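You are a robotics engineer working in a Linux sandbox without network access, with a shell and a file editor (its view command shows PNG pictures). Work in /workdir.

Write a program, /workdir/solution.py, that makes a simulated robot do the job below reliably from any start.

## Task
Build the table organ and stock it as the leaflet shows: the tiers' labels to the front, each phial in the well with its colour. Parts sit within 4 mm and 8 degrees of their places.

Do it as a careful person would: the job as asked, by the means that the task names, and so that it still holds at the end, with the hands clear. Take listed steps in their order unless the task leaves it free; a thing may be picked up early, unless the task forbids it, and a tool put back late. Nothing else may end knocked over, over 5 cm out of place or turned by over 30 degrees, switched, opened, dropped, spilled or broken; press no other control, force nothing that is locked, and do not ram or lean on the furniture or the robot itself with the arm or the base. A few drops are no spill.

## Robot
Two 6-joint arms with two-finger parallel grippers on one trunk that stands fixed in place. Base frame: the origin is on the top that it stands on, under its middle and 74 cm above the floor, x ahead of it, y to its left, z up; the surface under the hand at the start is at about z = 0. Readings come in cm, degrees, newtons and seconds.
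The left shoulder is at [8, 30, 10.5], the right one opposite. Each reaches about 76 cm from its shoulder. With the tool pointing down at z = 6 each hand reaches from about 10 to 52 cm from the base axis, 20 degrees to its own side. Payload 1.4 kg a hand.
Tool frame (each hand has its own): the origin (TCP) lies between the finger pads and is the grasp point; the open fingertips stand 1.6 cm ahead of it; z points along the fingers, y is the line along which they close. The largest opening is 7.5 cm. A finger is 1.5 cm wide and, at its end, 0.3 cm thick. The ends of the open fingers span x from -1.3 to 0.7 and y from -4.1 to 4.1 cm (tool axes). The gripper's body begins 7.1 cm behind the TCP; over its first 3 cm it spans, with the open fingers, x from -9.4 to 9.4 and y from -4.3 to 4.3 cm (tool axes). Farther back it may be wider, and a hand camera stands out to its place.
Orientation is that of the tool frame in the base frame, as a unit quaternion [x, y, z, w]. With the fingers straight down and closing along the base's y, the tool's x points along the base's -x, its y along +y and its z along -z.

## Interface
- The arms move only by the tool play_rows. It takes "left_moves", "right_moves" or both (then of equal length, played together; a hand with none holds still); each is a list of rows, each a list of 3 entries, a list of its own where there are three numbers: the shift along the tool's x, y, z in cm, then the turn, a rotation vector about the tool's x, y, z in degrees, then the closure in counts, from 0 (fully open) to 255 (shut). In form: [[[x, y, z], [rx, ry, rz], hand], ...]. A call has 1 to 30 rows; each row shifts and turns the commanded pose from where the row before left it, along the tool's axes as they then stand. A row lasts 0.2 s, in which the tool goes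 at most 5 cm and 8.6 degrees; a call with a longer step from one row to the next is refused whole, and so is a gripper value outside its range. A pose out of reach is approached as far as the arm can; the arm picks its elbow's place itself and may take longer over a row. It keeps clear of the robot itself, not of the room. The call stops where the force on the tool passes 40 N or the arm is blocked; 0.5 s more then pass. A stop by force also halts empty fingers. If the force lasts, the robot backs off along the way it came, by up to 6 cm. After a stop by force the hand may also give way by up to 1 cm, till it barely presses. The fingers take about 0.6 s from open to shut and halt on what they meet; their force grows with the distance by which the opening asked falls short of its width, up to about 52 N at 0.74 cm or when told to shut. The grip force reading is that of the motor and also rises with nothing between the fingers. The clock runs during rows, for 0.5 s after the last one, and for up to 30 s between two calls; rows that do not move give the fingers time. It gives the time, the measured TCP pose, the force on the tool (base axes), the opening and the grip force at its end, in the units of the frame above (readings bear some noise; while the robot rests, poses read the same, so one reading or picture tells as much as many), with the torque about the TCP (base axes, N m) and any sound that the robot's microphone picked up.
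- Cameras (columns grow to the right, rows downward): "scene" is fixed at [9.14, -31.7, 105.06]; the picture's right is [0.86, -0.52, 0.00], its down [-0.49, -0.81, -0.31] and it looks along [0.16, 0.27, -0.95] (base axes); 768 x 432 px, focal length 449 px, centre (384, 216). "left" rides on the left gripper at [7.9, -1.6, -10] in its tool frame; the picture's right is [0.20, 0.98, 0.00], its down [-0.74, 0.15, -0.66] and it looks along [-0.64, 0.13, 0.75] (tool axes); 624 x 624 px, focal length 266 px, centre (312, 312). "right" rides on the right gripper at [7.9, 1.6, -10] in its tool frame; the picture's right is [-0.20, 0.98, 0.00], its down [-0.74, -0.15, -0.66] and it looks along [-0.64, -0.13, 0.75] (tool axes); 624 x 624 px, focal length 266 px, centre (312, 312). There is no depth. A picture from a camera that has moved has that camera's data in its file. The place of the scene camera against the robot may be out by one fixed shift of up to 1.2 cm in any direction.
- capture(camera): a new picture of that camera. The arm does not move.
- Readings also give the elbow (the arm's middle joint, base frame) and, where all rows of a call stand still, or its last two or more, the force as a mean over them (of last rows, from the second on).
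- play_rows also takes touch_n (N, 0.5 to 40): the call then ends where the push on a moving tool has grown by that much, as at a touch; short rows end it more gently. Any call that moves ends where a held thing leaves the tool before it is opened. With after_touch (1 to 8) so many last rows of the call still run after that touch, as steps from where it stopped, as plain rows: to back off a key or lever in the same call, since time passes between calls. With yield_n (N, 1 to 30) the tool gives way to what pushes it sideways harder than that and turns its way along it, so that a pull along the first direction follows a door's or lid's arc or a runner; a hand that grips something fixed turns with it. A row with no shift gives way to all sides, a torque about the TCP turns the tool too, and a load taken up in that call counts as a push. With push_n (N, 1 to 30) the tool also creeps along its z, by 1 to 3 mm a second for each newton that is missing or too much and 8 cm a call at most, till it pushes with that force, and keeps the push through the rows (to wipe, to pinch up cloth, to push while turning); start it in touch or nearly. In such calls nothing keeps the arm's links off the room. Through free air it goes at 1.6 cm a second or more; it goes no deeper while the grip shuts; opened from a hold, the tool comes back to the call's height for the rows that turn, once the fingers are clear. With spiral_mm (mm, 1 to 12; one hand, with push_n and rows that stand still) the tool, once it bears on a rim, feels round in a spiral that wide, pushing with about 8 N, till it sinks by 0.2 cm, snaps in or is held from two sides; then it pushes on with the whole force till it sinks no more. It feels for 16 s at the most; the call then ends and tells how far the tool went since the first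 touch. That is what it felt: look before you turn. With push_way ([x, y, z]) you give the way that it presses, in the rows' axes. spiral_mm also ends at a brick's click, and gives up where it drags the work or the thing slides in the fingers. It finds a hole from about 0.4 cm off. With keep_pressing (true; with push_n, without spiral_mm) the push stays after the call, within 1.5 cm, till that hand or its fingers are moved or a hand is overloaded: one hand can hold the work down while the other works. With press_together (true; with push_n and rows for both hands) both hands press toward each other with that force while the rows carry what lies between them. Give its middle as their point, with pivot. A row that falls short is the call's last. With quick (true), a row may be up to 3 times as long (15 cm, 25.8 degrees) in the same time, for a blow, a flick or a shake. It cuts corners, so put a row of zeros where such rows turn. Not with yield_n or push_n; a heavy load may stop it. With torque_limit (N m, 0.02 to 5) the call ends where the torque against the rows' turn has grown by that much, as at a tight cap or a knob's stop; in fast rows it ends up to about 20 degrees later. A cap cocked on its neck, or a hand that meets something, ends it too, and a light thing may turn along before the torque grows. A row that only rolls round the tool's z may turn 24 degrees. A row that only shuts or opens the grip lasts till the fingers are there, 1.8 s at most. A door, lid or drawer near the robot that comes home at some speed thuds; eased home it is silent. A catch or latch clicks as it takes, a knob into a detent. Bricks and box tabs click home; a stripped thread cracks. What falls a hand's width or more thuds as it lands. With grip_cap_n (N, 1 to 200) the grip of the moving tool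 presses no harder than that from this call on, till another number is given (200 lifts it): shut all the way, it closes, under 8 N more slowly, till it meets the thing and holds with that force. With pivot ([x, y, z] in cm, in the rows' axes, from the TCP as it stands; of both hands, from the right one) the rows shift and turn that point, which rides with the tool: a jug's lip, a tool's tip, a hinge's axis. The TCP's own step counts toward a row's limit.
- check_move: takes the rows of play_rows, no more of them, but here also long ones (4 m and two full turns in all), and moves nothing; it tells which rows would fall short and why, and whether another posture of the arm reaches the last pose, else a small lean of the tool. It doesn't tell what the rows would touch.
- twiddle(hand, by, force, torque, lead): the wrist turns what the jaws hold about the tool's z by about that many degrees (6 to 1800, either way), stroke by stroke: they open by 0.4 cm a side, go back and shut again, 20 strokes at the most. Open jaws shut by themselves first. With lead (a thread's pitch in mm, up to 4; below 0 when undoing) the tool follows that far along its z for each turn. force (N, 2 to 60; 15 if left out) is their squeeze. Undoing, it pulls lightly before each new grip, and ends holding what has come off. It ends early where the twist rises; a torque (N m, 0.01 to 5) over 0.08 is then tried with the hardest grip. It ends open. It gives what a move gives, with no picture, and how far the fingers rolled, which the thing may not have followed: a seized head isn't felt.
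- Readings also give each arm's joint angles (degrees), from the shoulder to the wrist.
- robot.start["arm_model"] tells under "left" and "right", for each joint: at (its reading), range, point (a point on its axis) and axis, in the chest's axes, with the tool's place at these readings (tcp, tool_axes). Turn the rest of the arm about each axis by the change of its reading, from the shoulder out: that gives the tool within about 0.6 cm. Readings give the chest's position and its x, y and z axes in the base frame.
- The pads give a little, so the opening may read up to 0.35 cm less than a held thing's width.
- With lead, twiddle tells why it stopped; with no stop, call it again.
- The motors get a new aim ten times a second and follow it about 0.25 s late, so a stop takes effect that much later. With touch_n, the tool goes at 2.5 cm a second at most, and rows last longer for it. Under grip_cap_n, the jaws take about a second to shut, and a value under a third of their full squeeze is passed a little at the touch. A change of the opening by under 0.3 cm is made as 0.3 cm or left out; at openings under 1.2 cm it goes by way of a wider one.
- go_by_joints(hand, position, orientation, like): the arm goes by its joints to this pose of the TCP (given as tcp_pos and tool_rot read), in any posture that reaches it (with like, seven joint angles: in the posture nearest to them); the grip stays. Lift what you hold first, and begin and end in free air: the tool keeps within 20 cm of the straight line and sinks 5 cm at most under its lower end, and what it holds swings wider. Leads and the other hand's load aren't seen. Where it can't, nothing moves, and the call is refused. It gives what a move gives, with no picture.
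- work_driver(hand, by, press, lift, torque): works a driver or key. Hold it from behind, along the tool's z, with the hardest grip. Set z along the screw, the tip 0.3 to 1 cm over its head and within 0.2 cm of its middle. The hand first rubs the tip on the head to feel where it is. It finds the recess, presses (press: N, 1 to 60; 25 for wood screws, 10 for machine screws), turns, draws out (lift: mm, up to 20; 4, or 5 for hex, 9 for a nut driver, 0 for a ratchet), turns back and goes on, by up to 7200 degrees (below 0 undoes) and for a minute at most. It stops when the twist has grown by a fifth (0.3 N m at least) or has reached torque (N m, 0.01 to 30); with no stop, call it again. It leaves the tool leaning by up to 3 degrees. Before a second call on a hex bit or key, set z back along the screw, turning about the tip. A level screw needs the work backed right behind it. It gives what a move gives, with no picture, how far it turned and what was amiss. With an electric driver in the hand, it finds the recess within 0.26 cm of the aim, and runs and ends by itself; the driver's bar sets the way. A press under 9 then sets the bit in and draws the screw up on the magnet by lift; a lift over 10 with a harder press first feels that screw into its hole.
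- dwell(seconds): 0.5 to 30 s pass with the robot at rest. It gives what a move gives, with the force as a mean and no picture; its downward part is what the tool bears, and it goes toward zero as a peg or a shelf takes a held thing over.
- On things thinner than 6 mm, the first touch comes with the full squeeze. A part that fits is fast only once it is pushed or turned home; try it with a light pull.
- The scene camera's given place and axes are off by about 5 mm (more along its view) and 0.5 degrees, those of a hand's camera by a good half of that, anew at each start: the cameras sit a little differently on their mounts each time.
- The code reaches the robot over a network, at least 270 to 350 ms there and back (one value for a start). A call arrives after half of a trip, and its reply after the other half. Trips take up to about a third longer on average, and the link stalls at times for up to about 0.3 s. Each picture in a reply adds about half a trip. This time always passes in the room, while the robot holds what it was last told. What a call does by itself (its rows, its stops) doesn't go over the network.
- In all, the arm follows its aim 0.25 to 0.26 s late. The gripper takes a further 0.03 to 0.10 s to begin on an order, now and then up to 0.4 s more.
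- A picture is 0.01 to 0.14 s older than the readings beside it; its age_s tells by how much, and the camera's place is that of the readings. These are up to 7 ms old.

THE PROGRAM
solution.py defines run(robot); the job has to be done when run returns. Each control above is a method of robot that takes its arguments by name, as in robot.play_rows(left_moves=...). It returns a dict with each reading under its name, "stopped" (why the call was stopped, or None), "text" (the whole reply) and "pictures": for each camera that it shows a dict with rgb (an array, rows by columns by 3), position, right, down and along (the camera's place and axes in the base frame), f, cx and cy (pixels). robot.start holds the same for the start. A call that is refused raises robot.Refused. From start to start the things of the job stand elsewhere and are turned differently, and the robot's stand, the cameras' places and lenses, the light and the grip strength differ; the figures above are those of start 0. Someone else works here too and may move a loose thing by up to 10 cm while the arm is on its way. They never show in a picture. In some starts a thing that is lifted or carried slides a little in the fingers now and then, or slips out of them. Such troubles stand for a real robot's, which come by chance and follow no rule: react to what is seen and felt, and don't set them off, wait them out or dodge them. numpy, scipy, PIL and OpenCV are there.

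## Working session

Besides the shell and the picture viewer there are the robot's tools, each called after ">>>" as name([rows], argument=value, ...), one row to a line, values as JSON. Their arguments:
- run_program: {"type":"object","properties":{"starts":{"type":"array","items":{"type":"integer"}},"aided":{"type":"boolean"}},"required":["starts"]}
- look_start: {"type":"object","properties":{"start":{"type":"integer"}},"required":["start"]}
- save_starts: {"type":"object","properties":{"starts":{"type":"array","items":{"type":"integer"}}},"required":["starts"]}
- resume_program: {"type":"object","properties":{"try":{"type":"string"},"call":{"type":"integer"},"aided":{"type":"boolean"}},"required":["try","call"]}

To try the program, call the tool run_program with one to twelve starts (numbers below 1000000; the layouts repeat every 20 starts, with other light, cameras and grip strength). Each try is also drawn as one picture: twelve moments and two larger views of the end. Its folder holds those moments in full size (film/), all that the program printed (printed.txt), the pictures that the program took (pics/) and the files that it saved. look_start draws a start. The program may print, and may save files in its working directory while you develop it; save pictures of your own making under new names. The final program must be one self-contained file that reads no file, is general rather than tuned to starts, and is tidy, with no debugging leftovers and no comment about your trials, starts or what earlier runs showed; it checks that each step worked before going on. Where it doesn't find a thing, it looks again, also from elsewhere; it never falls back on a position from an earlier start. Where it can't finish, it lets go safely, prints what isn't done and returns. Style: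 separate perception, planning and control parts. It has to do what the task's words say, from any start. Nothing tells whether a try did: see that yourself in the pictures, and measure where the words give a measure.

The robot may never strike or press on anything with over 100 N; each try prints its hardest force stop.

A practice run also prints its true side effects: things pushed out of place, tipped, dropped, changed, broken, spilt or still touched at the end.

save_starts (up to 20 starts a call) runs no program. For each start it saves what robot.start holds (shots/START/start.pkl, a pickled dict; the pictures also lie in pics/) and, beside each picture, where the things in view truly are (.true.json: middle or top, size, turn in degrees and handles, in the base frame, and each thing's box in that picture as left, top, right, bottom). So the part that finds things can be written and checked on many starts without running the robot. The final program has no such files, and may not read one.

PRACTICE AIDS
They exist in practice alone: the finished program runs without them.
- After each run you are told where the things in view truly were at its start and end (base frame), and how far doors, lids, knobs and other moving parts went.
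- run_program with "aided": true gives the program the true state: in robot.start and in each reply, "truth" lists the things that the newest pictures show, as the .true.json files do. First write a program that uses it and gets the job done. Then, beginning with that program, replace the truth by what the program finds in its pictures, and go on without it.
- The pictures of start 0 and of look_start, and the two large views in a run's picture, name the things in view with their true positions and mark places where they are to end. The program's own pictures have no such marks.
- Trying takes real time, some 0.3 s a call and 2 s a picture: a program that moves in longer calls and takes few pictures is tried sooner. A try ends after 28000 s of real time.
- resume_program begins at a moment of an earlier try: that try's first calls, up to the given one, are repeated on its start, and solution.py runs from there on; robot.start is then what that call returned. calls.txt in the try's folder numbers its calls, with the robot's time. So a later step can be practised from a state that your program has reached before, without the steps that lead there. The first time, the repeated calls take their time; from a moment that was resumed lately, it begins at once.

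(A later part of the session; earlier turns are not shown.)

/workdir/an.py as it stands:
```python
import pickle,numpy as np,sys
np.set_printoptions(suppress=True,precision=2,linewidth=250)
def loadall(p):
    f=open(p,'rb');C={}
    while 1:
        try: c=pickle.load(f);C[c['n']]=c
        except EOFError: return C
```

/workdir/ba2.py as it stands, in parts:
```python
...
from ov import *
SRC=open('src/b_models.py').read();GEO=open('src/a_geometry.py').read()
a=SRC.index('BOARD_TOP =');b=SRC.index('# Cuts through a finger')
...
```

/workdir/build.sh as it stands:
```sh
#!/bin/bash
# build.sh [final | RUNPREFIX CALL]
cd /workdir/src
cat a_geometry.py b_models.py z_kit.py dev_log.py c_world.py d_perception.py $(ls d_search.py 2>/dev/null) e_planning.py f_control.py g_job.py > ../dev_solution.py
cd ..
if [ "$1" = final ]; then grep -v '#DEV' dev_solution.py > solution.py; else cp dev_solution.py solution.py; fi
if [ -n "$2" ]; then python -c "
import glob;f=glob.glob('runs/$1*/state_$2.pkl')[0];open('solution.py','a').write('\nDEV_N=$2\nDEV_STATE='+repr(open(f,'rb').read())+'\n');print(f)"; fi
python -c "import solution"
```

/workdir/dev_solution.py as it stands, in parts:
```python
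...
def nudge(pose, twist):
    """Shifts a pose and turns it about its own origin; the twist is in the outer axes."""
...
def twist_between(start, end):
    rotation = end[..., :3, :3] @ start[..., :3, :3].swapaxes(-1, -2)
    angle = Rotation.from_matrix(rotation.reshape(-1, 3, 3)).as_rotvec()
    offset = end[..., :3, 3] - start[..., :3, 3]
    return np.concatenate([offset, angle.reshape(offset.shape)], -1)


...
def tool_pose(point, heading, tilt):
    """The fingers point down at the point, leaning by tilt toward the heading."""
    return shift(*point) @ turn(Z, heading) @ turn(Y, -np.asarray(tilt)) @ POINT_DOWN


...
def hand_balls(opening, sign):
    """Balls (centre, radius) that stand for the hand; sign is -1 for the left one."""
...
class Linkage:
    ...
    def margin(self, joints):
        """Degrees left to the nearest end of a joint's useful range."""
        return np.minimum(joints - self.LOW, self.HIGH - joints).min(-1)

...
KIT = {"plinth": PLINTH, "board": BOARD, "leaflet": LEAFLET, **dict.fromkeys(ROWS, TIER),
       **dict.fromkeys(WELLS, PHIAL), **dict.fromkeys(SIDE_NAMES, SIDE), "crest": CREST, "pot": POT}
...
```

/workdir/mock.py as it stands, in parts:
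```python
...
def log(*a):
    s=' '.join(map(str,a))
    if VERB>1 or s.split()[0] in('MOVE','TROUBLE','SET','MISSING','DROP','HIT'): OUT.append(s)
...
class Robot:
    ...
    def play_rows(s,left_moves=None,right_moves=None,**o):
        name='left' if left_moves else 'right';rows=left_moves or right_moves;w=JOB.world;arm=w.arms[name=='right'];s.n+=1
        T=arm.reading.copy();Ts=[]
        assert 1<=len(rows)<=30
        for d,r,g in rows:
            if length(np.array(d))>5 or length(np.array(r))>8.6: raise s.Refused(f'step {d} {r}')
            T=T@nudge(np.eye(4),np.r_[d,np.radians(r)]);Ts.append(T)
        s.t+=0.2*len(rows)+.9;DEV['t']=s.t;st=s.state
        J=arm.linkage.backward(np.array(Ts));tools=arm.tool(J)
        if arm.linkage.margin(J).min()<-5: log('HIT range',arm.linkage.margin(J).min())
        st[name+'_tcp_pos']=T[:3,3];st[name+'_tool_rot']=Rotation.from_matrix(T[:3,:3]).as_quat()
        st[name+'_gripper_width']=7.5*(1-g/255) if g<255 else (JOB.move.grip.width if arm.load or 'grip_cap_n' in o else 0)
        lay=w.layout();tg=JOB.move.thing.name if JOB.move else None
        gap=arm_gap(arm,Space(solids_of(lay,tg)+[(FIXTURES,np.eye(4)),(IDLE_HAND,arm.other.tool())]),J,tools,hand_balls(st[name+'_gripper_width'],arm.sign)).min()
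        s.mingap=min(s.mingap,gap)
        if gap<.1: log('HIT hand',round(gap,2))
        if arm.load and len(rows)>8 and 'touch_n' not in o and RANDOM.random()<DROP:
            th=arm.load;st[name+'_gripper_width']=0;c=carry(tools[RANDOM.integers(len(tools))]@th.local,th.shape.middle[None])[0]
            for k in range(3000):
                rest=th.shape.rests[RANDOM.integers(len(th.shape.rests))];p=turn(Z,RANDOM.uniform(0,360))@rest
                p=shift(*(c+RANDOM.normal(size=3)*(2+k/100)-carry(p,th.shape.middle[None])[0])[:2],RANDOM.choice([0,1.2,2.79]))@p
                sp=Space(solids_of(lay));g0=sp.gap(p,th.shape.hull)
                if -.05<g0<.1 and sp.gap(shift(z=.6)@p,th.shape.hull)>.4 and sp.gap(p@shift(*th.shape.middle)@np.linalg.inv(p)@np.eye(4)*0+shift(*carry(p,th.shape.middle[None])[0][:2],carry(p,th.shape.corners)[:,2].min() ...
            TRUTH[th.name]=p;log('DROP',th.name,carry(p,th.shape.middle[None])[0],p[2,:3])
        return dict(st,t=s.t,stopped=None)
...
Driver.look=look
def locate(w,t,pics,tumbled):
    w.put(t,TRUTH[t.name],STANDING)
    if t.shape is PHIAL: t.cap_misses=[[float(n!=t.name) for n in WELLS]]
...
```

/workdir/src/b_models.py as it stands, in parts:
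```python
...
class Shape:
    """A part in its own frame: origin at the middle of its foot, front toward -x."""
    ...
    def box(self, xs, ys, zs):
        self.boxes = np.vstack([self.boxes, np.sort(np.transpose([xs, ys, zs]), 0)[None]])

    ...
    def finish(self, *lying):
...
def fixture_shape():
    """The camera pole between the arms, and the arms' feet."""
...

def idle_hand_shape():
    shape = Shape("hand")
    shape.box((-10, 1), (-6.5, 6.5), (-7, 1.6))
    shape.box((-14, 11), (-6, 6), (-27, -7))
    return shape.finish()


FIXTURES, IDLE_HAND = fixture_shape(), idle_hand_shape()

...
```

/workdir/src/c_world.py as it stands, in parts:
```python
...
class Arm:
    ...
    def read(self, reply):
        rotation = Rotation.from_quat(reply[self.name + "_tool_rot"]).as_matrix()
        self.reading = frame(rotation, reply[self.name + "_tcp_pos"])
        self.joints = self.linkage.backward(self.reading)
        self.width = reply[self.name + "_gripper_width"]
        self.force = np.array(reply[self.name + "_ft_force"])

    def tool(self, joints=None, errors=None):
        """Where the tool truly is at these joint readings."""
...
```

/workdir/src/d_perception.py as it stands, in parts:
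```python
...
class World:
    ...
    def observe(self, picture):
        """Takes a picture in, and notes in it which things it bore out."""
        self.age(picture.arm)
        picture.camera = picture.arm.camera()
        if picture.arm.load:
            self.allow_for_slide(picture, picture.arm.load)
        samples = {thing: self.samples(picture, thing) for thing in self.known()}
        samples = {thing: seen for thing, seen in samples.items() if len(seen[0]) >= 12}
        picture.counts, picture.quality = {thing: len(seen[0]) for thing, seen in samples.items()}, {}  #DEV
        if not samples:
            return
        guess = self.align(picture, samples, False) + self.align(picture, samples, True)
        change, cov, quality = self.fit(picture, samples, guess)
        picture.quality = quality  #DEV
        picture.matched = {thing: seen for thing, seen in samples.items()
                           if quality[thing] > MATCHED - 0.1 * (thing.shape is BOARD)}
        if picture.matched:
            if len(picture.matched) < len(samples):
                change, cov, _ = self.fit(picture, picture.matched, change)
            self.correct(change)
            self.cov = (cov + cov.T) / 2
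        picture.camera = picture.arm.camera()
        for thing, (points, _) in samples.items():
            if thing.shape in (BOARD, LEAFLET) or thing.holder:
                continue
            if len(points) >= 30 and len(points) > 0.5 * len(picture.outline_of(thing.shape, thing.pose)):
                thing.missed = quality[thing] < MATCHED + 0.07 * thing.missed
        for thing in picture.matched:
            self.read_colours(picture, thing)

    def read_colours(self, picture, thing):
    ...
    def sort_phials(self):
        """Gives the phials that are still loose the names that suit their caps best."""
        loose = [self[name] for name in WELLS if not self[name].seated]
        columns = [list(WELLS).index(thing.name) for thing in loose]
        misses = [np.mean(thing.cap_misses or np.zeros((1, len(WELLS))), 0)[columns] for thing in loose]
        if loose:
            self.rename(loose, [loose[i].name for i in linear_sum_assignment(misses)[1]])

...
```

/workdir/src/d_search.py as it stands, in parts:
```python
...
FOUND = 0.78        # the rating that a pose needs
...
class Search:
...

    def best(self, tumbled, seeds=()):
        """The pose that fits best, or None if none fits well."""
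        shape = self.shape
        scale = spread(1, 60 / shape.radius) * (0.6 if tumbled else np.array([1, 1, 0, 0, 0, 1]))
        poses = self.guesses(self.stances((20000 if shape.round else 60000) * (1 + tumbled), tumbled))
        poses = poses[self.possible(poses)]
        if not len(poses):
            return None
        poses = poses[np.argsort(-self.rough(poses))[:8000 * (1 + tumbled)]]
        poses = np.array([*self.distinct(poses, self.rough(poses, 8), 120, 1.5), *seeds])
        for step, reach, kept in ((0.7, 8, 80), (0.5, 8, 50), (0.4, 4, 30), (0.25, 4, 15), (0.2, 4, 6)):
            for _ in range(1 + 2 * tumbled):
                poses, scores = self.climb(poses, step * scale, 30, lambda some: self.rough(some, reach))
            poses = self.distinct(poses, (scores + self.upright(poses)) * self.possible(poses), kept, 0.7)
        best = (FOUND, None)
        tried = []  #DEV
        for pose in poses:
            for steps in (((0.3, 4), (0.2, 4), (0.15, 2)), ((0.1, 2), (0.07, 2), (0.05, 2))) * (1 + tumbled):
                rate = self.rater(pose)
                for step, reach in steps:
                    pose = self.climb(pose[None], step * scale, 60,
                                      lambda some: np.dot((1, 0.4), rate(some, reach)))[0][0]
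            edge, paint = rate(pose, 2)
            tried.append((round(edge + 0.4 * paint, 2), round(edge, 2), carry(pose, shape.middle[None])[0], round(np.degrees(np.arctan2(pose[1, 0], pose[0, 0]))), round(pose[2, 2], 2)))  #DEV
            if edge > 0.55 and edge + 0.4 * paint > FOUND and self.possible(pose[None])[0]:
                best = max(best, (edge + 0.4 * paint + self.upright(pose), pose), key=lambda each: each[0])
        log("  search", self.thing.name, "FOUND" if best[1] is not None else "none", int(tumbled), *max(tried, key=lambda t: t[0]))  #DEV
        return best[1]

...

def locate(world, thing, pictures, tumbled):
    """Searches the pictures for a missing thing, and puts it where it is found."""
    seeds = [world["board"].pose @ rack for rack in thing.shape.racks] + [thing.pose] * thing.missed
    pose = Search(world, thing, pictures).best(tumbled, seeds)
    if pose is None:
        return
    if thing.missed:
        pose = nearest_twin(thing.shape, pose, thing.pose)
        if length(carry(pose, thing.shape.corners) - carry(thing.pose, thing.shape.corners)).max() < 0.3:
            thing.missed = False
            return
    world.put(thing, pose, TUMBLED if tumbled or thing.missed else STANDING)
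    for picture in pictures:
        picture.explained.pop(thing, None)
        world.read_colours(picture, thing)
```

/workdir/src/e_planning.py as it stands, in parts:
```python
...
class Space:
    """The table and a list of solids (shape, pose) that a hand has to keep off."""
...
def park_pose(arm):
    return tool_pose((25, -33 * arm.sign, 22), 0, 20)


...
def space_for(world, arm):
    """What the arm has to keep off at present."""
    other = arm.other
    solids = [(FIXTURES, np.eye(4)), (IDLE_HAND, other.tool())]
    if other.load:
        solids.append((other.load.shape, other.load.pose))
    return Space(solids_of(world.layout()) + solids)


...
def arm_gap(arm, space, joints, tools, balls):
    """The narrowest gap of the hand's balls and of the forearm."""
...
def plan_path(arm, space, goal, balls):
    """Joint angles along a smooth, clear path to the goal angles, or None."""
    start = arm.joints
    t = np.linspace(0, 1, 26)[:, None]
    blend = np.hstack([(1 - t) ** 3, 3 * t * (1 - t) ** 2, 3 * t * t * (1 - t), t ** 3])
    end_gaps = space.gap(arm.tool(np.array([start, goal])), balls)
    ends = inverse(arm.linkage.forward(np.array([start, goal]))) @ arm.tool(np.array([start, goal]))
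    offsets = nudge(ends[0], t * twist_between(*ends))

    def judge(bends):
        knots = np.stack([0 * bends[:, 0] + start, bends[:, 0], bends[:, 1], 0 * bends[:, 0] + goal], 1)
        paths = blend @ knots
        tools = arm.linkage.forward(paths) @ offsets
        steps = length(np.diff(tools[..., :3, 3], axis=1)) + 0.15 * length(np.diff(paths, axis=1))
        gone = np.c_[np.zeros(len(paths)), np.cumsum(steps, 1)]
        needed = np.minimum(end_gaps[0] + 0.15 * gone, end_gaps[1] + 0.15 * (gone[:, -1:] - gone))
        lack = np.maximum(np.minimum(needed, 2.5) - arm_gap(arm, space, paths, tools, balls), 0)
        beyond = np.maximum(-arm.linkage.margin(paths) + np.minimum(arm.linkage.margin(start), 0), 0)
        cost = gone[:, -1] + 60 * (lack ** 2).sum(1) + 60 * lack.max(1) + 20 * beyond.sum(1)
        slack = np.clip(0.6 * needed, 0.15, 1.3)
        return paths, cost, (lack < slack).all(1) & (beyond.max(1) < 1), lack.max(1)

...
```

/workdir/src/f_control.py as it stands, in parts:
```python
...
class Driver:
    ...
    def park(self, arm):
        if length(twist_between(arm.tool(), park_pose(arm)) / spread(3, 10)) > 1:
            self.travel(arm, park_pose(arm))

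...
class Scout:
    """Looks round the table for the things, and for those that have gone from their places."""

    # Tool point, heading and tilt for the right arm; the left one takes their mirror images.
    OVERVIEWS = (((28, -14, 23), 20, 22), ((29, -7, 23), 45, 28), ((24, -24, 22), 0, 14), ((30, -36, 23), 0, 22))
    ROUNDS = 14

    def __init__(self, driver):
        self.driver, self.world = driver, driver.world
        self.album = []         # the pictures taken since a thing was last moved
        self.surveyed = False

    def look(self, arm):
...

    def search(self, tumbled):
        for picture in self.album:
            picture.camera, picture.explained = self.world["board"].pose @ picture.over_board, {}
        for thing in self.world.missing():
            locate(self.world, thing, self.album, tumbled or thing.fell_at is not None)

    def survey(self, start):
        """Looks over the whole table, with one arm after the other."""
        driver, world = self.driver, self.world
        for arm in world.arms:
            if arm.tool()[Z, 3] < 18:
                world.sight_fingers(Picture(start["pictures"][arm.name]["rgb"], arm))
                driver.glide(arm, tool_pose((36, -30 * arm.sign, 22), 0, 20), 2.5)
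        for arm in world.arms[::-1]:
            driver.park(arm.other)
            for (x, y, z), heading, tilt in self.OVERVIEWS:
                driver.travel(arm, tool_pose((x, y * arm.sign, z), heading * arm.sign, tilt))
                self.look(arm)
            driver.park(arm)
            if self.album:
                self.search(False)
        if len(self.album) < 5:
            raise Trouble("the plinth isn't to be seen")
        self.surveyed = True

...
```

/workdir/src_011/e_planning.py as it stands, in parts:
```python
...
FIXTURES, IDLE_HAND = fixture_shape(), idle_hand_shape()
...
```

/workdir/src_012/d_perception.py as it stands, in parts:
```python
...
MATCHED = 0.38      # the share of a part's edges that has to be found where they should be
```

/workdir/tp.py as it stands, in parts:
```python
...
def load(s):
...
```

```bash
cd /workdir; python - <<'E'
p='src/f_control.py';s=open(p).read()
s=s.replace("((24, -24, 22), 0, 14)","((25, -24, 21), 0, 19)")
s=s.replace("""    def search(self, tumbled):
""","""    def search(self, tumbled, rating=FOUND):
""")
s=s.replace("""            locate(self.world, thing, self.album, tumbled or thing.fell_at is not None)
""","""            locate(self.world, thing, self.album, tumbled or thing.fell_at is not None, rating)
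""")
s=s.replace("""        for arm in world.arms[::-1]:
            driver.park(arm.other)
""","""        for arm, rating in zip(world.arms[::-1], (FOUND + 0.2, FOUND)):
            driver.park(arm.other)
""")
s=s.replace("""            if self.album:
                self.search(False)
""","""            if self.album:
                self.search(False, rating)
""")
open(p,'w').write(s)
p='src/d_search.py';s=open(p).read()
s=s.replace("def best(self, tumbled, seeds=()):","def best(self, tumbled, seeds=(), rating=FOUND):")
s=s.replace("        best = (FOUND, None)\n","        best = (rating, None)\n")
s=s.replace("edge + 0.4 * paint > FOUND and","edge + 0.4 * paint > rating and")
s=s.replace("def locate(world, thing, pictures, tumbled):","def locate(world, thing, pictures, tumbled, rating):")
s=s.replace(".best(tumbled, seeds)",".best(tumbled, seeds, rating)")
s=s.replace("""        world.read_colours(picture, thing)
""","""        world.read_colours(picture, thing)
    world.sort_phials()
""")
s=s.replace("+ [thing.pose] * thing.missed","+ [thing.pose] * int(thing.missed)")
open(p,'w').write(s)
p='src/e_planning.py';s=open(p).read()
s=s.replace("return tool_pose((25, -33 * arm.sign, 22), 0, 20)","return tool_pose((26, -33 * arm.sign, 22), 0, 23)")
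s=s.replace("        beyond = np.maximum(-arm.linkage.margin(paths) + np.minimum(arm.linkage.margin(start), 0), 0)\n","        beyond = np.maximum(least_margin - arm.linkage.margin(paths), 0)\n")
s=s.replace("    offsets = nudge(ends[0], t * twist_between(*ends))\n","    offsets = nudge(ends[0], t * twist_between(*ends))\n    least_margin = min(arm.linkage.margin(start), arm.linkage.margin(goal), 0)\n")
open(p,'w').write(s)
p='src/d_perception.py';s=open(p).read()
s=s.replace("thing.missed = quality[thing] < MATCHED + 0.07 * thing.missed","thing.missed = bool(quality[thing] < MATCHED + 0.07 * thing.missed)")
open(p,'w').write(s)
s=open('mock.py').read()
s=s.replace("def locate(w,t,pics,tumbled):","def locate(w,t,pics,tumbled,rating):")
s=s.replace("        if gap<.1: log('HIT hand',round(gap,2))","""        if gap<.1:
            gs={n:arm_gap(arm,Space([x]),J,tools,hand_balls(st[name+'_gripper_width'],arm.sign)).min() for n,x in [*((n,(KIT[n],p)) for n,p in lay.items() if n!=tg),('fix',(FIXTURES,np.eye(4))),('other',(IDLE_HAND,arm.other.tool()))]}
            log('HIT hand',name,round(gap,2),min(gs,key=gs.get),len(rows),tools[-1][:3,3])""")
open('mock.py','w').write(s)
E
sed -i 's/thing.missed = bool(quality/thing.missed = bool(quality/; s/\[thing.pose\] \* int(thing.missed)/[thing.pose] * thing.missed/' src/d_search.py; ./build.sh; export OMP_NUM_THREADS=1; python mock.py v=1 11 2 | cut -c1-120 | grep -B1 -A1 HIT
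```

```text
    MOVE crest right 0.72 final tilt 45 t=139
    HIT hand right 0.03 other 1 [42.75 -9.   21.47]
    HIT hand right -0.02 other 5 [42.75 -9.   20.99]
    HIT hand right -0.51 other 6 [42.2  -9.   20.79]
    HIT hand right -0.47 other 4 [42.25 -9.   20.4 ]
    HIT hand right -0.06 other 6 [42.81 -9.   20.12]
    MOVE head tier right 0.8 final tilt 15 t=187
--
    MOVE crest right 0.72 final tilt 45 t=103
    HIT hand right 0.08 other 6 [ 42.21 -12.5   20.7 ]
    MOVE head tier right 0.8 final tilt 15 t=144
```

```bash
cd /workdir; python - <<'E'
p='src/b_models.py';s=open(p).read()
s=s.replace('''def idle_hand_shape():
    shape = Shape("hand")
    shape.box((-10, 1), (-6.5, 6.5), (-7, 1.6))
    shape.box((-14, 11), (-6, 6), (-27, -7))
    return shape.finish()


FIXTURES, IDLE_HAND = fixture_shape(), idle_hand_shape()''','''def hand_shape(sway):
    """The other hand, with room for it to sway."""
    shape = Shape("hand")
    shape.box((-10, 1), (-6.5, 6.5), (-7, 1.6))
    shape.box((-14 - sway, 11 + sway), (-6 - sway, 6 + sway), (-27, -7 + sway))
    return shape.finish()


FIXTURES, IDLE_HAND, BUSY_HAND = fixture_shape(), hand_shape(0), hand_shape(2.5)''')
open(p,'w').write(s)
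p='src/e_planning.py';s=open(p).read()
s=s.replace("""        solids.append((other.load.shape, other.load.pose))
""","""        solids += [(other.load.shape, other.load.pose), (BUSY_HAND, other.tool())]
""")
open(p,'w').write(s)
E
./build.sh; export OMP_NUM_THREADS=1; python mock.py v=1 11 2 | cut -c1-120 | grep -B1 -A1 'HIT\|TROU\|cpu'
```

```text
== 11 The organ is built and stocked.
  cpu 19s sim 725s calls 507 gap 0.29
    MOVE crest right 0.72 [ 34.57 -58.19   0.  ] tilt 30 t=33
--
== 2 The organ is built and stocked.
  cpu 9s sim 621s calls 433 gap 0.44
    MOVE right side right 0.94 final tilt 45 t=33
```

>>> run_program(starts=[40,28,31,22])

```text
start 40: the program ran to its end; ended at 575 s after 329 calls; force stops 0; side effects: none; picture: runs/014_start40/film.png
truly, at the start (base frame, cm): stepped organ side middle [34.5, 5.5, 8.7], turned -90.0 degrees; stepped organ side middle [34.5, 10.0, 8.7], turned -90.0 degrees; organ crest board middle [34.5, -23.5, 3.4], turned 0.0 degrees; base note tier middle [34.5, -37.3, 2.1], turned -180.0 degrees; brown capped phial middle [31.2, 22.0, 4.2], turned -90.0 degrees; blue capped phial middle [37.4, 28.0, 4.2], turned -90.0 degrees; red capped phial middle [24.8, 17.9, 4.2], turned -90.0 degrees; heart note tier middle [34.5, -45.1, 2.1], turned -180.0 degrees; pink capped phial middle [35.7, 16.6, 4.2], turned -45.0 degrees; purple capped phial middle [24.5, 29.3, 4.2], turned 31.0 degrees; white capped phial middle [31.2, 16.0, 4.2], turned -90.0 degrees; head note tier middle [34.5, -29.5, 2.1], turned -180.0 degrees; yellow capped phial middle [37.4, 22.0, 4.2], turned -90.0 degrees; orange capped phial middle [25.0, 22.0, 4.2], turned -90.0 degrees; green capped phial middle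 [31.2, 28.0, 4.2], turned -90.0 degrees; china blotter pot middle [46.3, 20.1, 4.3], turned 162.0 degrees
truly, at the end (base frame, cm): stepped organ side middle [34.8, -17.8, 10.3], turned -91.0 degrees; stepped organ side middle [35.2, 0.0, 10.3], turned -91.0 degrees; organ crest board middle [42.3, -8.8, 17.5], turned 89.0 degrees; base note tier middle [34.4, -37.3, 2.1], turned 180.0 degrees; blue capped phial middle [37.4, 28.0, 4.2], turned -90.0 degrees; heart note tier middle [34.4, -45.1, 2.1], turned 180.0 degrees; pink capped phial middle [35.6, 16.6, 4.2], turned -45.0 degrees; purple capped phial middle [24.5, 29.3, 4.2], turned 31.0 degrees; white capped phial middle [31.1, 16.0, 4.2], turned -90.0 degrees; head note tier middle [39.0, -4.0, 9.8], turned -92.0 degrees; yellow capped phial middle [37.4, 22.0, 4.2], turned -90.0 degrees; china blotter pot middle [46.3, 20.1, 4.3], turned 162.0 degrees; table organ plinth middle [33.0, -9.3, 2.6], turned -91.0 degrees; organ parts board middle [34.4, -9.0, 1.2], turned -90.0 degrees; purple t-shirt middle [19.5, 66.2, 2.6], its own corners (two of the hem, then the upper outer ends) [[14.0, 63.9, 0.6], [16.6, 68.6, 0.2], [20.4, 62.8, 0.1], [19.3, 80.8, 0.7]], the middle of its top edge [23.5, 70.0, 0.2], 20% lying open; table organ leaflet middle [61.5, -20.9, 13.3], turned -91.0 degrees
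Stopped: there is no way to move the head tier
Not done: head tier, heart tier, base tier, green phial, orange phial, yellow phial, white phial, purple phial, pink phial, red phial, blue phial, brown phial, pot

start 28: the program ran to its end; ended at 1234 s after 748 calls; force stops 0; side effects: none; picture: runs/014_start28/film.png
truly, at the start (base frame, cm): stepped organ side middle [34.5, 5.5, 8.7], turned -90.0 degrees; stepped organ side middle [34.5, 10.0, 8.7], turned -90.0 degrees; organ crest board middle [34.5, -23.5, 3.4], turned 0.0 degrees; base note tier middle [34.5, -37.3, 2.1], turned -180.0 degrees; brown capped phial middle [31.2, 22.0, 4.2], turned -90.0 degrees; blue capped phial middle [37.1, 29.2, 4.2], turned 96.0 degrees; red capped phial middle [25.0, 16.0, 4.2], turned -90.0 degrees; heart note tier middle [38.1, -47.8, 2.1], turned 6.0 degrees; pink capped phial middle [37.4, 16.0, 4.2], turned -90.0 degrees; purple capped phial middle [25.0, 28.0, 4.2], turned -90.0 degrees; white capped phial middle [31.2, 16.0, 4.2], turned -90.0 degrees; head note tier middle [34.5, -29.5, 2.1], turned -180.0 degrees; yellow capped phial middle [37.4, 22.0, 4.2], turned -90.0 degrees; orange capped phial middle [25.0, 22.0, 4.2], turned -90.0 degrees; green capped phial middle [31.2, 28.0, 4.2], turned -90.0 degrees; china blotter pot middle [53.3, 19.3, 1.4], turned -91.0 degrees
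truly, at the end (base frame, cm): stepped organ side middle [35.5, -17.8, 10.3], turned -90.0 degrees; stepped organ side middle [35.5, -0.2, 10.3], turned -90.0 degrees; organ crest board middle [43.0, -9.2, 17.5], turned 90.0 degrees; base note tier middle [29.3, -9.0, 6.1], turned -90.0 degrees; brown capped phial middle [29.4, -4.0, 8.7], turned -88.0 degrees; blue capped phial middle [29.3, -9.1, 8.7], turned 79.0 degrees; red capped phial middle [29.4, -13.9, 8.7], turned -131.0 degrees; heart note tier middle [34.3, -9.0, 8.7], turned -90.0 degrees; pink capped phial middle [34.2, -4.0, 11.3], turned -79.0 degrees; purple capped phial middle [34.3, -9.1, 11.3], turned -126.0 degrees; white capped phial middle [34.3, -14.0, 11.3], turned -108.0 degrees; head note tier middle [39.4, -9.0, 11.3], turned -90.0 degrees; yellow capped phial middle [39.3, -4.1, 13.9], turned -89.0 degrees; orange capped phial middle [39.4, -9.1, 13.9], turned -165.0 degrees; green capped phial middle [39.4, -14.1, 13.9], turned -135.0 degrees; china blotter pot middle [24.4, -9.0, 5.9], turned -174.0 degrees
The organ is built and stocked.

start 31: the program ran to its end; ended at 1199 s after 692 calls; force stops 0; side effects: none; picture: runs/014_start31/film.png
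truly, at the start (base frame, cm): stepped organ side middle [34.5, 5.5, 8.7], turned -90.0 degrees; stepped organ side middle [34.5, 10.0, 8.7], turned -90.0 degrees; organ crest board middle [47.3, -3.8, 3.4], turned 89.0 degrees; base note tier middle [34.5, -37.3, 2.1], turned -180.0 degrees; brown capped phial middle [30.9, 20.9, 4.2], turned -10.0 degrees; blue capped phial middle [37.4, 28.0, 4.2], turned -90.0 degrees; red capped phial middle [25.0, 16.0, 4.2], turned -90.0 degrees; heart note tier middle [38.8, -47.9, 2.1], turned 179.0 degrees; pink capped phial middle [37.4, 16.0, 4.2], turned -90.0 degrees; purple capped phial middle [25.0, 28.0, 4.2], turned -90.0 degrees; white capped phial middle [32.3, 14.8, 4.2], turned -67.0 degrees; head note tier middle [34.5, -29.5, 2.1], turned -180.0 degrees; yellow capped phial middle [37.4, 22.0, 4.2], turned -90.0 degrees; orange capped phial middle [23.8, 22.7, 4.2], turned -169.0 degrees; green capped phial middle [31.2, 28.0, 4.2], turned -90.0 degrees; china blotter pot middle [53.4, 16.5, 1.4], turned -89.0 degrees
truly, at the end (base frame, cm): stepped organ side middle [35.5, -17.8, 10.3], turned -90.0 degrees; stepped organ side middle [35.5, -0.2, 10.3], turned -90.0 degrees; organ crest board middle [42.9, -9.0, 17.5], turned 90.0 degrees; base note tier middle [29.3, -9.1, 6.1], turned -90.0 degrees; brown capped phial middle [29.4, -4.1, 8.7], turned -14.0 degrees; blue capped phial middle [29.3, -9.1, 8.7], turned -108.0 degrees; red capped phial middle [29.4, -14.0, 8.7], turned -144.0 degrees; heart note tier middle [34.3, -9.0, 8.7], turned -90.0 degrees; pink capped phial middle [34.4, -4.1, 11.3], turned -82.0 degrees; purple capped phial middle [34.3, -9.1, 11.3], turned -56.0 degrees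; white capped phial middle [34.4, -14.1, 11.3], turned -105.0 degrees; head note tier middle [39.3, -9.1, 11.3], turned -90.0 degrees; yellow capped phial middle [39.3, -4.1, 13.9], turned -89.0 degrees; orange capped phial middle [39.4, -9.1, 13.9], turned 126.0 degrees; green capped phial middle [39.2, -14.2, 13.9], turned -132.0 degrees; china blotter pot middle [24.3, -9.0, 5.9], turned -131.0 degrees
The organ is built and stocked.

start 22: the program ran to its end; ended at 1386 s after 170 calls; force stops 0; side effects: none; picture: runs/014_start22/film.png
truly, at the start (base frame, cm): stepped organ side middle [34.5, 0.5, 8.7], turned -90.0 degrees; stepped organ side middle [34.5, 5.0, 8.7], turned -90.0 degrees; organ crest board middle [48.5, -28.4, 2.2], turned -90.0 degrees; base note tier middle [34.5, -42.3, 2.1], turned -180.0 degrees; brown capped phial middle [31.2, 17.0, 4.2], turned -90.0 degrees; blue capped phial middle [37.4, 23.0, 4.2], turned -90.0 degrees; red capped phial middle [25.0, 11.0, 4.2], turned -90.0 degrees; heart note tier middle [34.5, -50.1, 2.1], turned -180.0 degrees; pink capped phial middle [38.6, 9.3, 4.2], turned -58.0 degrees; purple capped phial middle [25.0, 23.0, 4.2], turned -90.0 degrees; white capped phial middle [31.2, 11.0, 4.2], turned -90.0 degrees; head note tier middle [34.5, -34.5, 2.1], turned -180.0 degrees; yellow capped phial middle [37.4, 18.2, 4.2], turned -134.0 degrees; orange capped phial middle [25.0, 17.0, 4.2], turned -90.0 degrees; green capped phial middle [31.2, 23.0, 4.2], turned -90.0 degrees; china blotter pot middle [44.9, 11.4, 4.3], turned -60.0 degrees
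truly, at the end (base frame, cm): stepped organ side middle [34.5, 0.5, 8.7], turned -90.0 degrees; organ crest board middle [48.5, -28.4, 2.2], turned -90.0 degrees; base note tier middle [34.5, -42.3, 2.1], turned -180.0 degrees; blue capped phial middle [37.4, 23.0, 4.2], turned -90.0 degrees; heart note tier middle [34.5, -50.1, 2.1], turned -180.0 degrees; purple capped phial middle [25.0, 23.0, 4.2], turned -90.0 degrees; head note tier middle [34.5, -34.5, 2.1], turned -180.0 degrees; yellow capped phial middle [37.4, 18.2, 4.2], turned -134.0 degrees; green capped phial middle [31.2, 23.0, 4.2], turned -90.0 degrees; table organ plinth middle [33.5, -14.0, 2.6], turned -90.0 degrees; organ parts board middle [34.5, -14.0, 1.2], turned -90.0 degrees; purple t-shirt middle [19.5, 61.2, 2.6], its own corners (two of the hem, then the upper outer ends) [[14.0, 58.9, 0.6], [16.6, 63.6, 0.2], [20.4, 57.8, 0.1], [19.3, 75.8, 0.7]], the middle of its top edge [23.5, 65.0, 0.2], 20% lying open; table organ leaflet middle [62.3, -15.3, 13.3], turned -91.0 degrees
Stopped: there is no way to move the right side
Not done: right side, left side, crest, head tier, heart tier, base tier, green phial, orange phial, yellow phial, white phial, purple phial, pink phial, red phial, blue phial, brown phial, pot
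```

```bash
cd /workdir; cat > lg.sh <<'E'
#!/bin/bash
# lg.sh run : short log
grep -E 'MOVE|TROUBLE|MISSING|SLID|STOP|SOUND|SET DOWN|placed|!' runs/$1*/log.txt | cut -c1-${2:-140}
E
chmod +x lg.sh; ./lg.sh 014_start40; cut -c1-130 runs/014_start22/log.txt | head -64
```

```text
 21 MOVE right side right 0.94 final tilt 45 t=68
 33   SLID right side 2.81 0.45 0.58 [0.72 0.22 0.77 0.74 6.82 1.83]
 35   SLID right side 0.42 0.56 0.59 [-0.23 -0.13  0.22  0.51 -1.36 -1.27]
 37   SLID right side 1.91 0.55 0.59 [ 0.47 -0.    0.17 -0.09  5.77 -0.21]
 49   STOP stopped in row 8 (right hand): the arm was blocked; the commanded pose is now the measured one
 50   SLID right side 1.89 0.47 0.52 [ 0.63  0.07 -0.75 -0.27  8.38  0.36]
 54   SLID right side 1.99 0.45 0.68 [ 0.59 -0.1  -1.86 -1.07  1.21 -0.15]
 92   SLID right side 0.67 0.65 0.72 [-0.09 -0.2   0.21  0.87 -2.67 -1.33]
114   SLID right side 0.39 0.73 0.75 [ 0.05 -0.05 -0.12  0.16 -0.87 -0.22]
132   SLID right side 0.37 0.7 0.72 [-0.04 -0.02 -0.26  0.77 -0.24 -0.21]
142   placed [-0.31 -0.17  0.01] [ 0.19 -0.49 -0.14]
142 MOVE right side right 0.94 final tilt 35 t=283
176   placed [-0.29 -0.1   0.02] [ 0.17  0.02 -0.31]
176 MOVE right side right 0.94 final tilt 35 t=334
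208   placed [-0.2  -0.07  0.01] [ 0.17  0.07 -0.14]
208 MOVE left side left 0.94 final tilt 35 t=378
245   placed [-0.02 -0.01  0.03] [ 0.3  -0.3  -0.11]
245 MOVE crest right 0.72 final tilt 45 t=430
287   placed [-0.07 -0.02 -0.09] [0.24 1.08 0.09]
287 MOVE head tier right 0.8 final tilt 15 t=494
292   look r [ 0.03  0.01 -0.02] [-0.04 -0.12 -0.06] 6 head:22/373!
292 TROUBLE the head tier isn't where it was
292 MISSING ['head tier']
294 MOVE head tier right 2.1 final tilt 25 t=514
324   look r [-0.13 -0.15  0.05] [-0.43  0.42  0.02] 6 leaf:55/43 head:34/321! left:26/191 cres:32/56
324   placed [0.39 0.4  0.18] [ 0.89 -1.11 -0.23]
324 MISSING ['head tier']
324 MISSING ['head tier']
326   look r [ 0.1   0.01 -0.15] [-0.19 -0.08 -0.09] 10 head:40/189!
326 MISSING ['head tier']
328   look r [0.   0.01 0.01] [-0.03  0.06  0.26] 10 head:47/176!
328 TROUBLE there is no way to move the head tier
328 TROUBLE there is no way to move the head tier
328 TROUBLE there is no way to move the head tier
328 TROUBLE there is no way to move the head tier
328 TROUBLE there is no way to move the head tier
328 TROUBLE there is no way to move the head tier
328 TROUBLE there is no way to move the head tier
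328 TROUBLE there is no way to move the head tier
328 TROUBLE there is no way to move the head tier
  0 fingers left 0.76 [ 0.01 -0.05  0.03]
  1 fingers right 0.72 [ 0.36  0.1  -0.11]
  4   search plinth FOUND 1 1.22 0.92 [ 33.91 -15.79   2.2 ] 4 1.0
  5   look r [-0.05  1.27  0.19] [ 4.47 -0.67 -4.8 ] 2 
  7   look r [ 0.05 -0.11  0.01] [-0.04 -0.01  0.53] 2 
  9   look r [ 0.01 -0.08 -0.02] [ 0.26 -0.12  0.06] 2 
 11   look r [ 0.32  0.28 -0.  ] [-0.81 -0.59  0.34] 2 
 12   search leaflet FOUND 0 1.13 0.79 [ 67.93 -14.67   9.94] 1 0.87
 12   search head tier FOUND 0 1.21 0.92 [ 35.44 -33.75   2.05] -90 1.0
 12   search heart tier FOUND 0 1.03 0.79 [ 35.48 -49.25   2.05] 90 1.0
 12   search base tier FOUND 0 1.1 0.85 [ 35.45 -41.45   2.05] 90 1.0
 12   search green phial none 0 0.91 0.77 [31.92 23.77  4.22] -82 1.0
 12   search orange phial none 0 0.86 0.75 [32.14 17.89  4.22] 6 1.0
 12   search yellow phial none 0 0.9 0.84 [25.89 11.75  4.22] -163 1.0
 12   search white phial FOUND 0 1.09 0.85 [32.16 11.92  4.22] -143 1.0
 12   search purple phial none 0 0.9 0.84 [25.88 11.79  4.22] 134 1.0
 12   search pink phial none 0 0.88 0.81 [25.82 11.77  4.22] -110 1.0
 12   search red phial FOUND 0 1.01 0.82 [25.88 11.74  4.22] -119 1.0
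 12   search blue phial none 0 0.95 0.78 [38.29 23.97  4.22] -144 1.0
 12   search brown phial none 0 0.93 0.74 [32.14 17.85  4.22] 116 1.0
 12   search right side none 0 0.94 0.63 [53.32 14.92 10.28] -136 1.0
 12   search left side none 0 0.87 0.56 [54.85 16.31 10.28] -137 1.0
 12   search crest none 0 0.74 0.56 [ 47.76 -27.14   3.42] 3 1.0
 12   search pot none 0 0.9 0.78 [32.01 17.65  4.25] 33 1.0
 14   look l [-0.06  1.34  0.37] [ 2.7  -0.87 -3.13] 3 plin:38/704! boar:42/524 leaf:32/97 head:55/93 base:39/32 whit:21/69! red :
 16   look l [-0.09 -0.03  0.02] [-0.17 -0.13 -0.14] 2 plin:38/627! boar:39/513 leaf:34/113 head:52/152 hear:54/102 base:49/134! w
 18   look l [-0. -0. -0.] [0.02 0.03 0.04] 0 plin:29/285! boar:33/426 leaf:47/52 whit:28/72! red :31/92!
 20   look l [-0.  0. -0.] [0.01 0.01 0.01] 0 boar:21/147 leaf:35/82 whit:21/60!
 21   search plinth FOUND 0 1.09 0.82 [ 34.55 -13.6    2.6 ] -1 1.0
 21   search base tier FOUND 0 0.97 0.77 [ 35.16 -41.71   2.05] -91 1.0
 21   search green phial none 0 0.77 0.75 [26.77 23.5   4.22] -125 1.0
 21   search orange phial FOUND 0 0.85 0.73 [26.24 17.39  4.22] -23 1.0
 21   search yellow phial none 0 0.71 0.68 [32.02 10.37  5.81] -132 1.0
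 21   search white phial FOUND 0 0.9 0.7 [32.04 10.38  5.81] 116 1.0
 21   search purple phial FOUND 0 0.93 0.79 [26.77 23.55  4.22] 46 1.0
 21   search pink phial none 0 0.68 0.56 [38.59  8.29  5.81] 1 1.0
 21   search red phial none 0 0.77 0.61 [26.35 11.62  4.22] -123 1.0
 21   search blue phial none 0 0.77 0.64 [41.31 22.28  4.22] 2 1.0
 21   search brown phial none 0 0.72 0.52 [32.65 16.72  4.22] -74 1.0
 21   search right side FOUND 0 0.93 0.66 [35.79  0.93  8.68] -1 1.0
 21   search left side FOUND 0 0.9 0.61 [35.81  5.4   8.69] -1 1.0
 21   search crest FOUND 0 0.79 0.61 [ 51.07 -25.39   3.46] -12 0.0
 21   search pot FOUND 0 0.79 0.7 [32.35 22.72  5.84] -88 1.0
 21 MISSING ['green phial', 'yellow phial', 'pink phial', 'red phial', 'blue phial', 'brown phial']
 21   search green phial none 0 0.66 0.63 [41.31 22.3   4.22] 174 1.0
 21   search yellow phial none 0 0.67 0.54 [40.74 17.12  4.22] 108 1.0
 21   search pink phial none 0 0.77 0.62 [38.71  8.29  5.81] -111 1.0
 21   search red phial none 0 0.76 0.6 [26.48 11.71  4.22] -117 1.0
 21   search blue phial none 0 0.77 0.64 [41.34 22.37  4.22] -54 1.0
 21   search brown phial none 0 0.74 0.56 [34.62 16.55  4.22] -178 1.0
 21 MISSING ['green phial', 'yellow phial', 'pink phial', 'red phial', 'blue phial', 'brown phial']
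 23   look l [ 0.07 -0.06  0.01] [ 0.02 -0.21 -0.07] 4 plin:36/303! boar:30/325 leaf:48/36 hear:52/40 base:50/42 oran:22/84! whit:
 23   search plinth FOUND 0 1.05 0.8 [ 34.64 -13.56   2.6 ] -1 1.0
 23   search green phial none 0 0.66 0.63 [32.13 10.37  5.81] -110 1.0
 23   search orange phial none 0 0.66 0.63 [32.11 10.38  5.81] 124 1.0
 23   search yellow phial none 0 0.66 0.63 [32.12 10.37  5.81] 2 1.0
 23   search white phial FOUND 0 0.83 0.64 [32.1  10.36  5.81] -147 1.0
 23   search purple phial none 0 0.68 0.4 [25.57 51.01  5.81] -23 1.0
 23   search pink phial FOUND 0 0.81 0.66 [41.22  7.48  4.22] 145 1.0
 23   search red phial none 0 0.65 0.54 [26.53 11.65  4.23] -120 1.0
 23   search blue phial none 0 0.67 0.57 [41.36 22.26  4.22] -79 1.0
 23   search brown phial none 0 0.69 0.49 [32.76 16.68  4.22] -78 1.0
 23   search right side FOUND 0 0.96 0.68 [35.9   0.95  8.69] -1 1.0
 23   search pot none 0 0.77 0.43 [42.82 51.22  2.57] 115 0.0
```

```bash
cd /workdir; python ov.py 014_start22 1 3 11 14 16 r14 18 20
```

```text
(no output)
```

View /workdir/v/a.png

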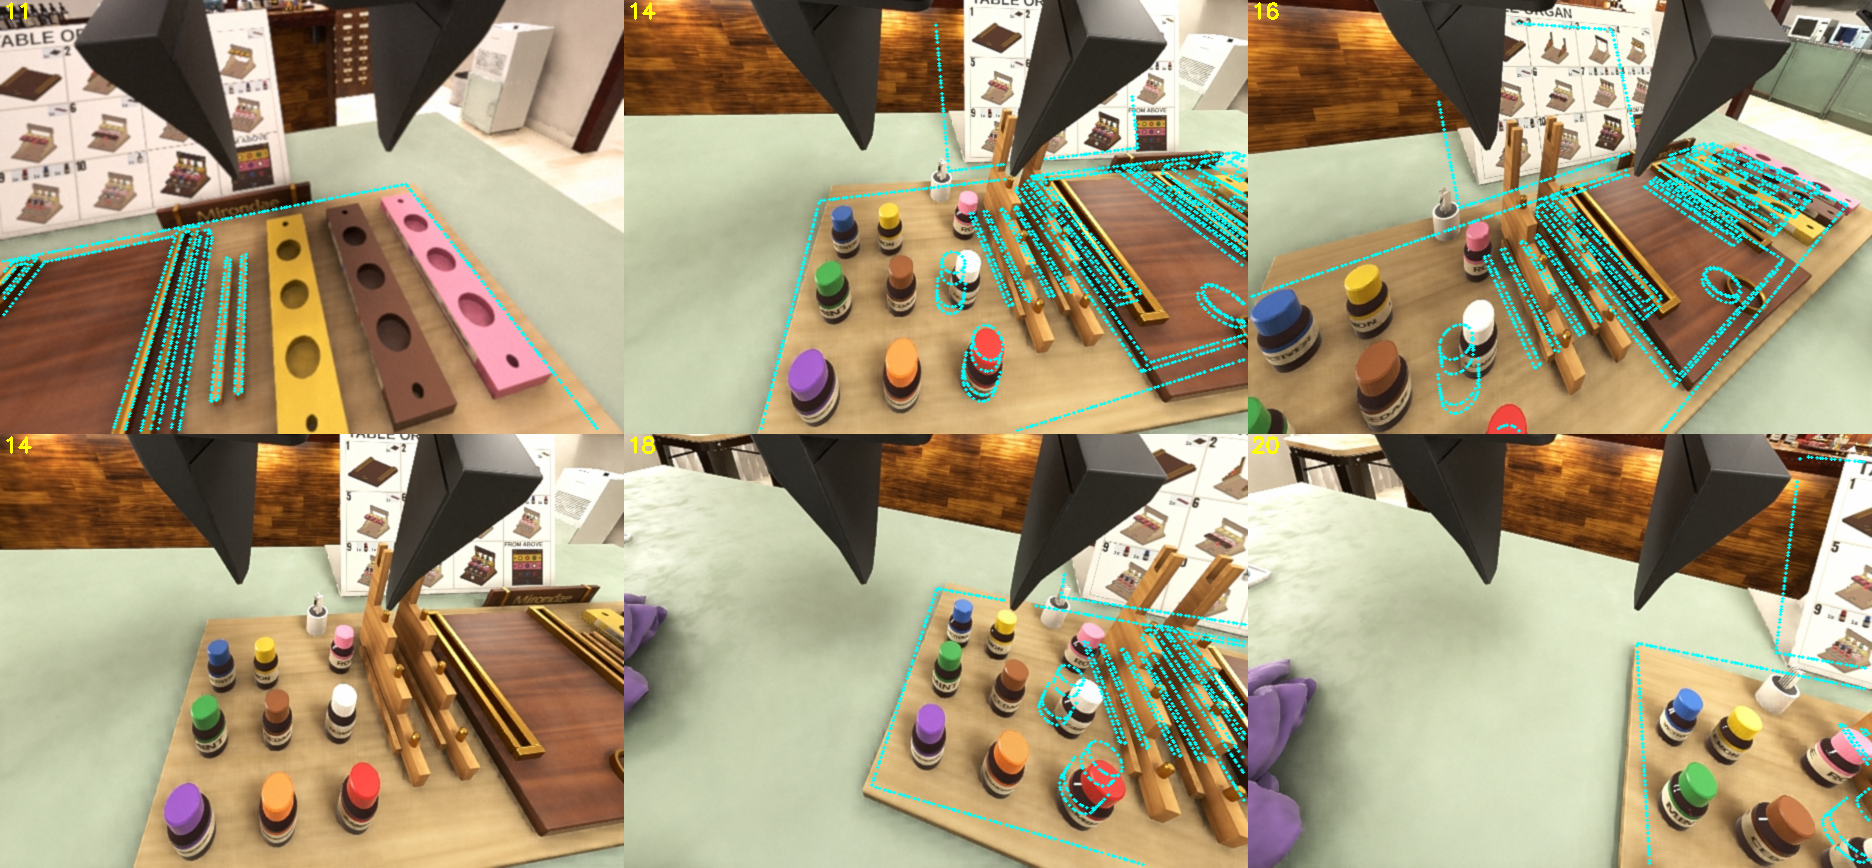

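```bash
cd /workdir; awk '$1>=21 && $1<=70' runs/014_start40/log.txt | grep -v search | cut -c1-170; python ov.py 014_start40 1 3 29 33 35 37 50 54
```

```text
 21 MOVE right side right 0.94 final tilt 45 t=68
 23   look r [-0.17  0.07 -0.25] [-0.59 -0.01 -0.19] 13 
 25   look r [-0.12  0.17  0.06] [ 0.15 -0.08  0.11] 10 
 27   look r [-0.02  0.01  0.03] [-0.02  0.    0.  ] 10 
 30   look r [-0.02  0.03 -0.  ] [0.05 0.02 0.05] 9 
 30   before grip [-0.   -0.   -0.01]
 31   width 0.93 0.94
 33   SLID right side 2.81 0.45 0.58 [0.72 0.22 0.77 0.74 6.82 1.83]
 34   look r [-0.01 -0.04 -0.02] [-0.17 -0.02  0.08] 9 righ:58/220
 34   in hand [0.63 0.25 0.66] [0.76 6.75 2.03] 0.9
 35   SLID right side 0.42 0.56 0.59 [-0.23 -0.13  0.22  0.51 -1.36 -1.27]
 36   look r [0.1  0.07 0.11] [ 0.44 -0.2   0.03] 7 righ:59/218
 37   SLID right side 1.91 0.55 0.59 [ 0.47 -0.    0.17 -0.09  5.77 -0.21]
 38   look r [ 0.03 -0.    0.05] [ 0.01 -0.02 -0.06] 7 righ:59/228
 43   hover (0, 0) [0.54 0.46 2.74 0.54 0.35 2.46] [ 1.09  0.93 -0.37] [ 9.3  4.4 10.1]
 44     push False [-0.55 -0.08 -0.96] [11.3  2.1 13.8]
 45     push False [-0.65  0.11 -0.64] [13.2  3.5 12.5]
 46     push False [-0.56  0.11 -0.42] [17.   2.4 10.9]
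 46   entry [ 0.45  0.05  1.69  0.44 -0.23  1.3 ] [-0.02  1.32 -0.96] [17.   2.4 10.9]
 47   entry [0.51 0.05 1.52 0.49 0.03 0.83] [ 0.15  2.35 -0.1 ] [15.1  2.6 11.8]
 48     push False [-0.1  -0.04 -0.87] [17.3  2.6 14.1]
 49   STOP stopped in row 8 (right hand): the arm was blocked; the commanded pose is now the measured one
 49     push True [-1.   -0.24 -1.57] [0.9 0.1 1.2]
 50     push True [-0.98 -0.39 -1.51] [-0.1 -0.1 -0.2]
 50   entry [1.76 0.8  1.49 1.71 0.5  2.74] [ 1.86 -4.22 -0.95] [-0.1 -0.1 -0.2]
 50   SLID right side 1.89 0.47 0.52 [ 0.63  0.07 -0.75 -0.27  8.38  0.36]
 51   look r [-0.04 -0.11 -0.04] [-0.29  0.17 -0.24] 7 righ:58/229
 51   entered [ 0.1   0.84  3.4  -0.2   0.58  0.25] [ 3.37 10.68 -1.22] [-0.1 -0.1 -0.2]
 52     push False [-0.8  -0.42 -1.76] [5.4 0.1 4.3]
 53     push False [-0.67 -0.38 -1.49] [8.3 1.3 6.7]
 54     push False [-0.67 -0.31 -1.26] [10.3 -0.6  9.1]
 54   SLID right side 1.99 0.45 0.68 [ 0.59 -0.1  -1.86 -1.07  1.21 -0.15]
 55   look r [0.11 0.14 0.35] [ 0.6  -0.88  0.08] 4 leaf:54/151 righ:75/197
 55   down [-0.67  0.6   1.21 -0.69  0.72  2.14] [ 3.29 -3.11  0.52] [10.3 -0.6  9.1]
 58   look l [ 0.22 -0.09 -0.13] [ 0.09  0.03 -0.08] 7 righ:69/170
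 59   look r [-0.08 -0.01 -0.01] [-0.07  0.01 -0.03] 5 righ:74/200
 64   hover (0, 0) [-0.5  -0.06  2.37 -0.54  0.05  1.27] [-0.07  3.71  0.36] [1.3 2.7 5.8]
 65     push False [ 0.01  0.04 -0.32] [-4.3  1.8  9.6]
 66     push False [-0.04  0.09 -0.24] [-2.3  1.1  9.1]
 67   entry [-0.15 -0.03  1.57 -0.17 -0.14  0.74] [ 0.05  2.79 -0.37] [-4.5  0.9 10.3]
 68     push True [-0.35 -0.03 -0.66] [-0.5 -0.5  1.8]
 69   entry [0.65 0.28 1.94 0.65 0.25 1.43] [ 0.73  1.72 -0.13] [0.4 0.7 3.8]
 70     push False [-0.38 -0.14 -0.85] [2.3 0.8 7.3]Traceback (most recent call last):
  File "/workdir/ov.py", line 36, in <module>
    w,a,p=scene(run,L,n);im=overlay(w,p,sc,crop,dots);cv2.putText(im,str(n),(3,18),0,.7,(0,255,255),2);ims.append(im)
          ~~~~~^^^^^^^^^
  File "/workdir/ov.py", line 13, in scene
    l=L[n];w=World(ST);a=w.arms[l['arm']=='right'];a.joints=a.seen_at=l['joints'];a.errors=l['errors'].copy();a.width=l['width']
      ~^^^
KeyError: 29
```

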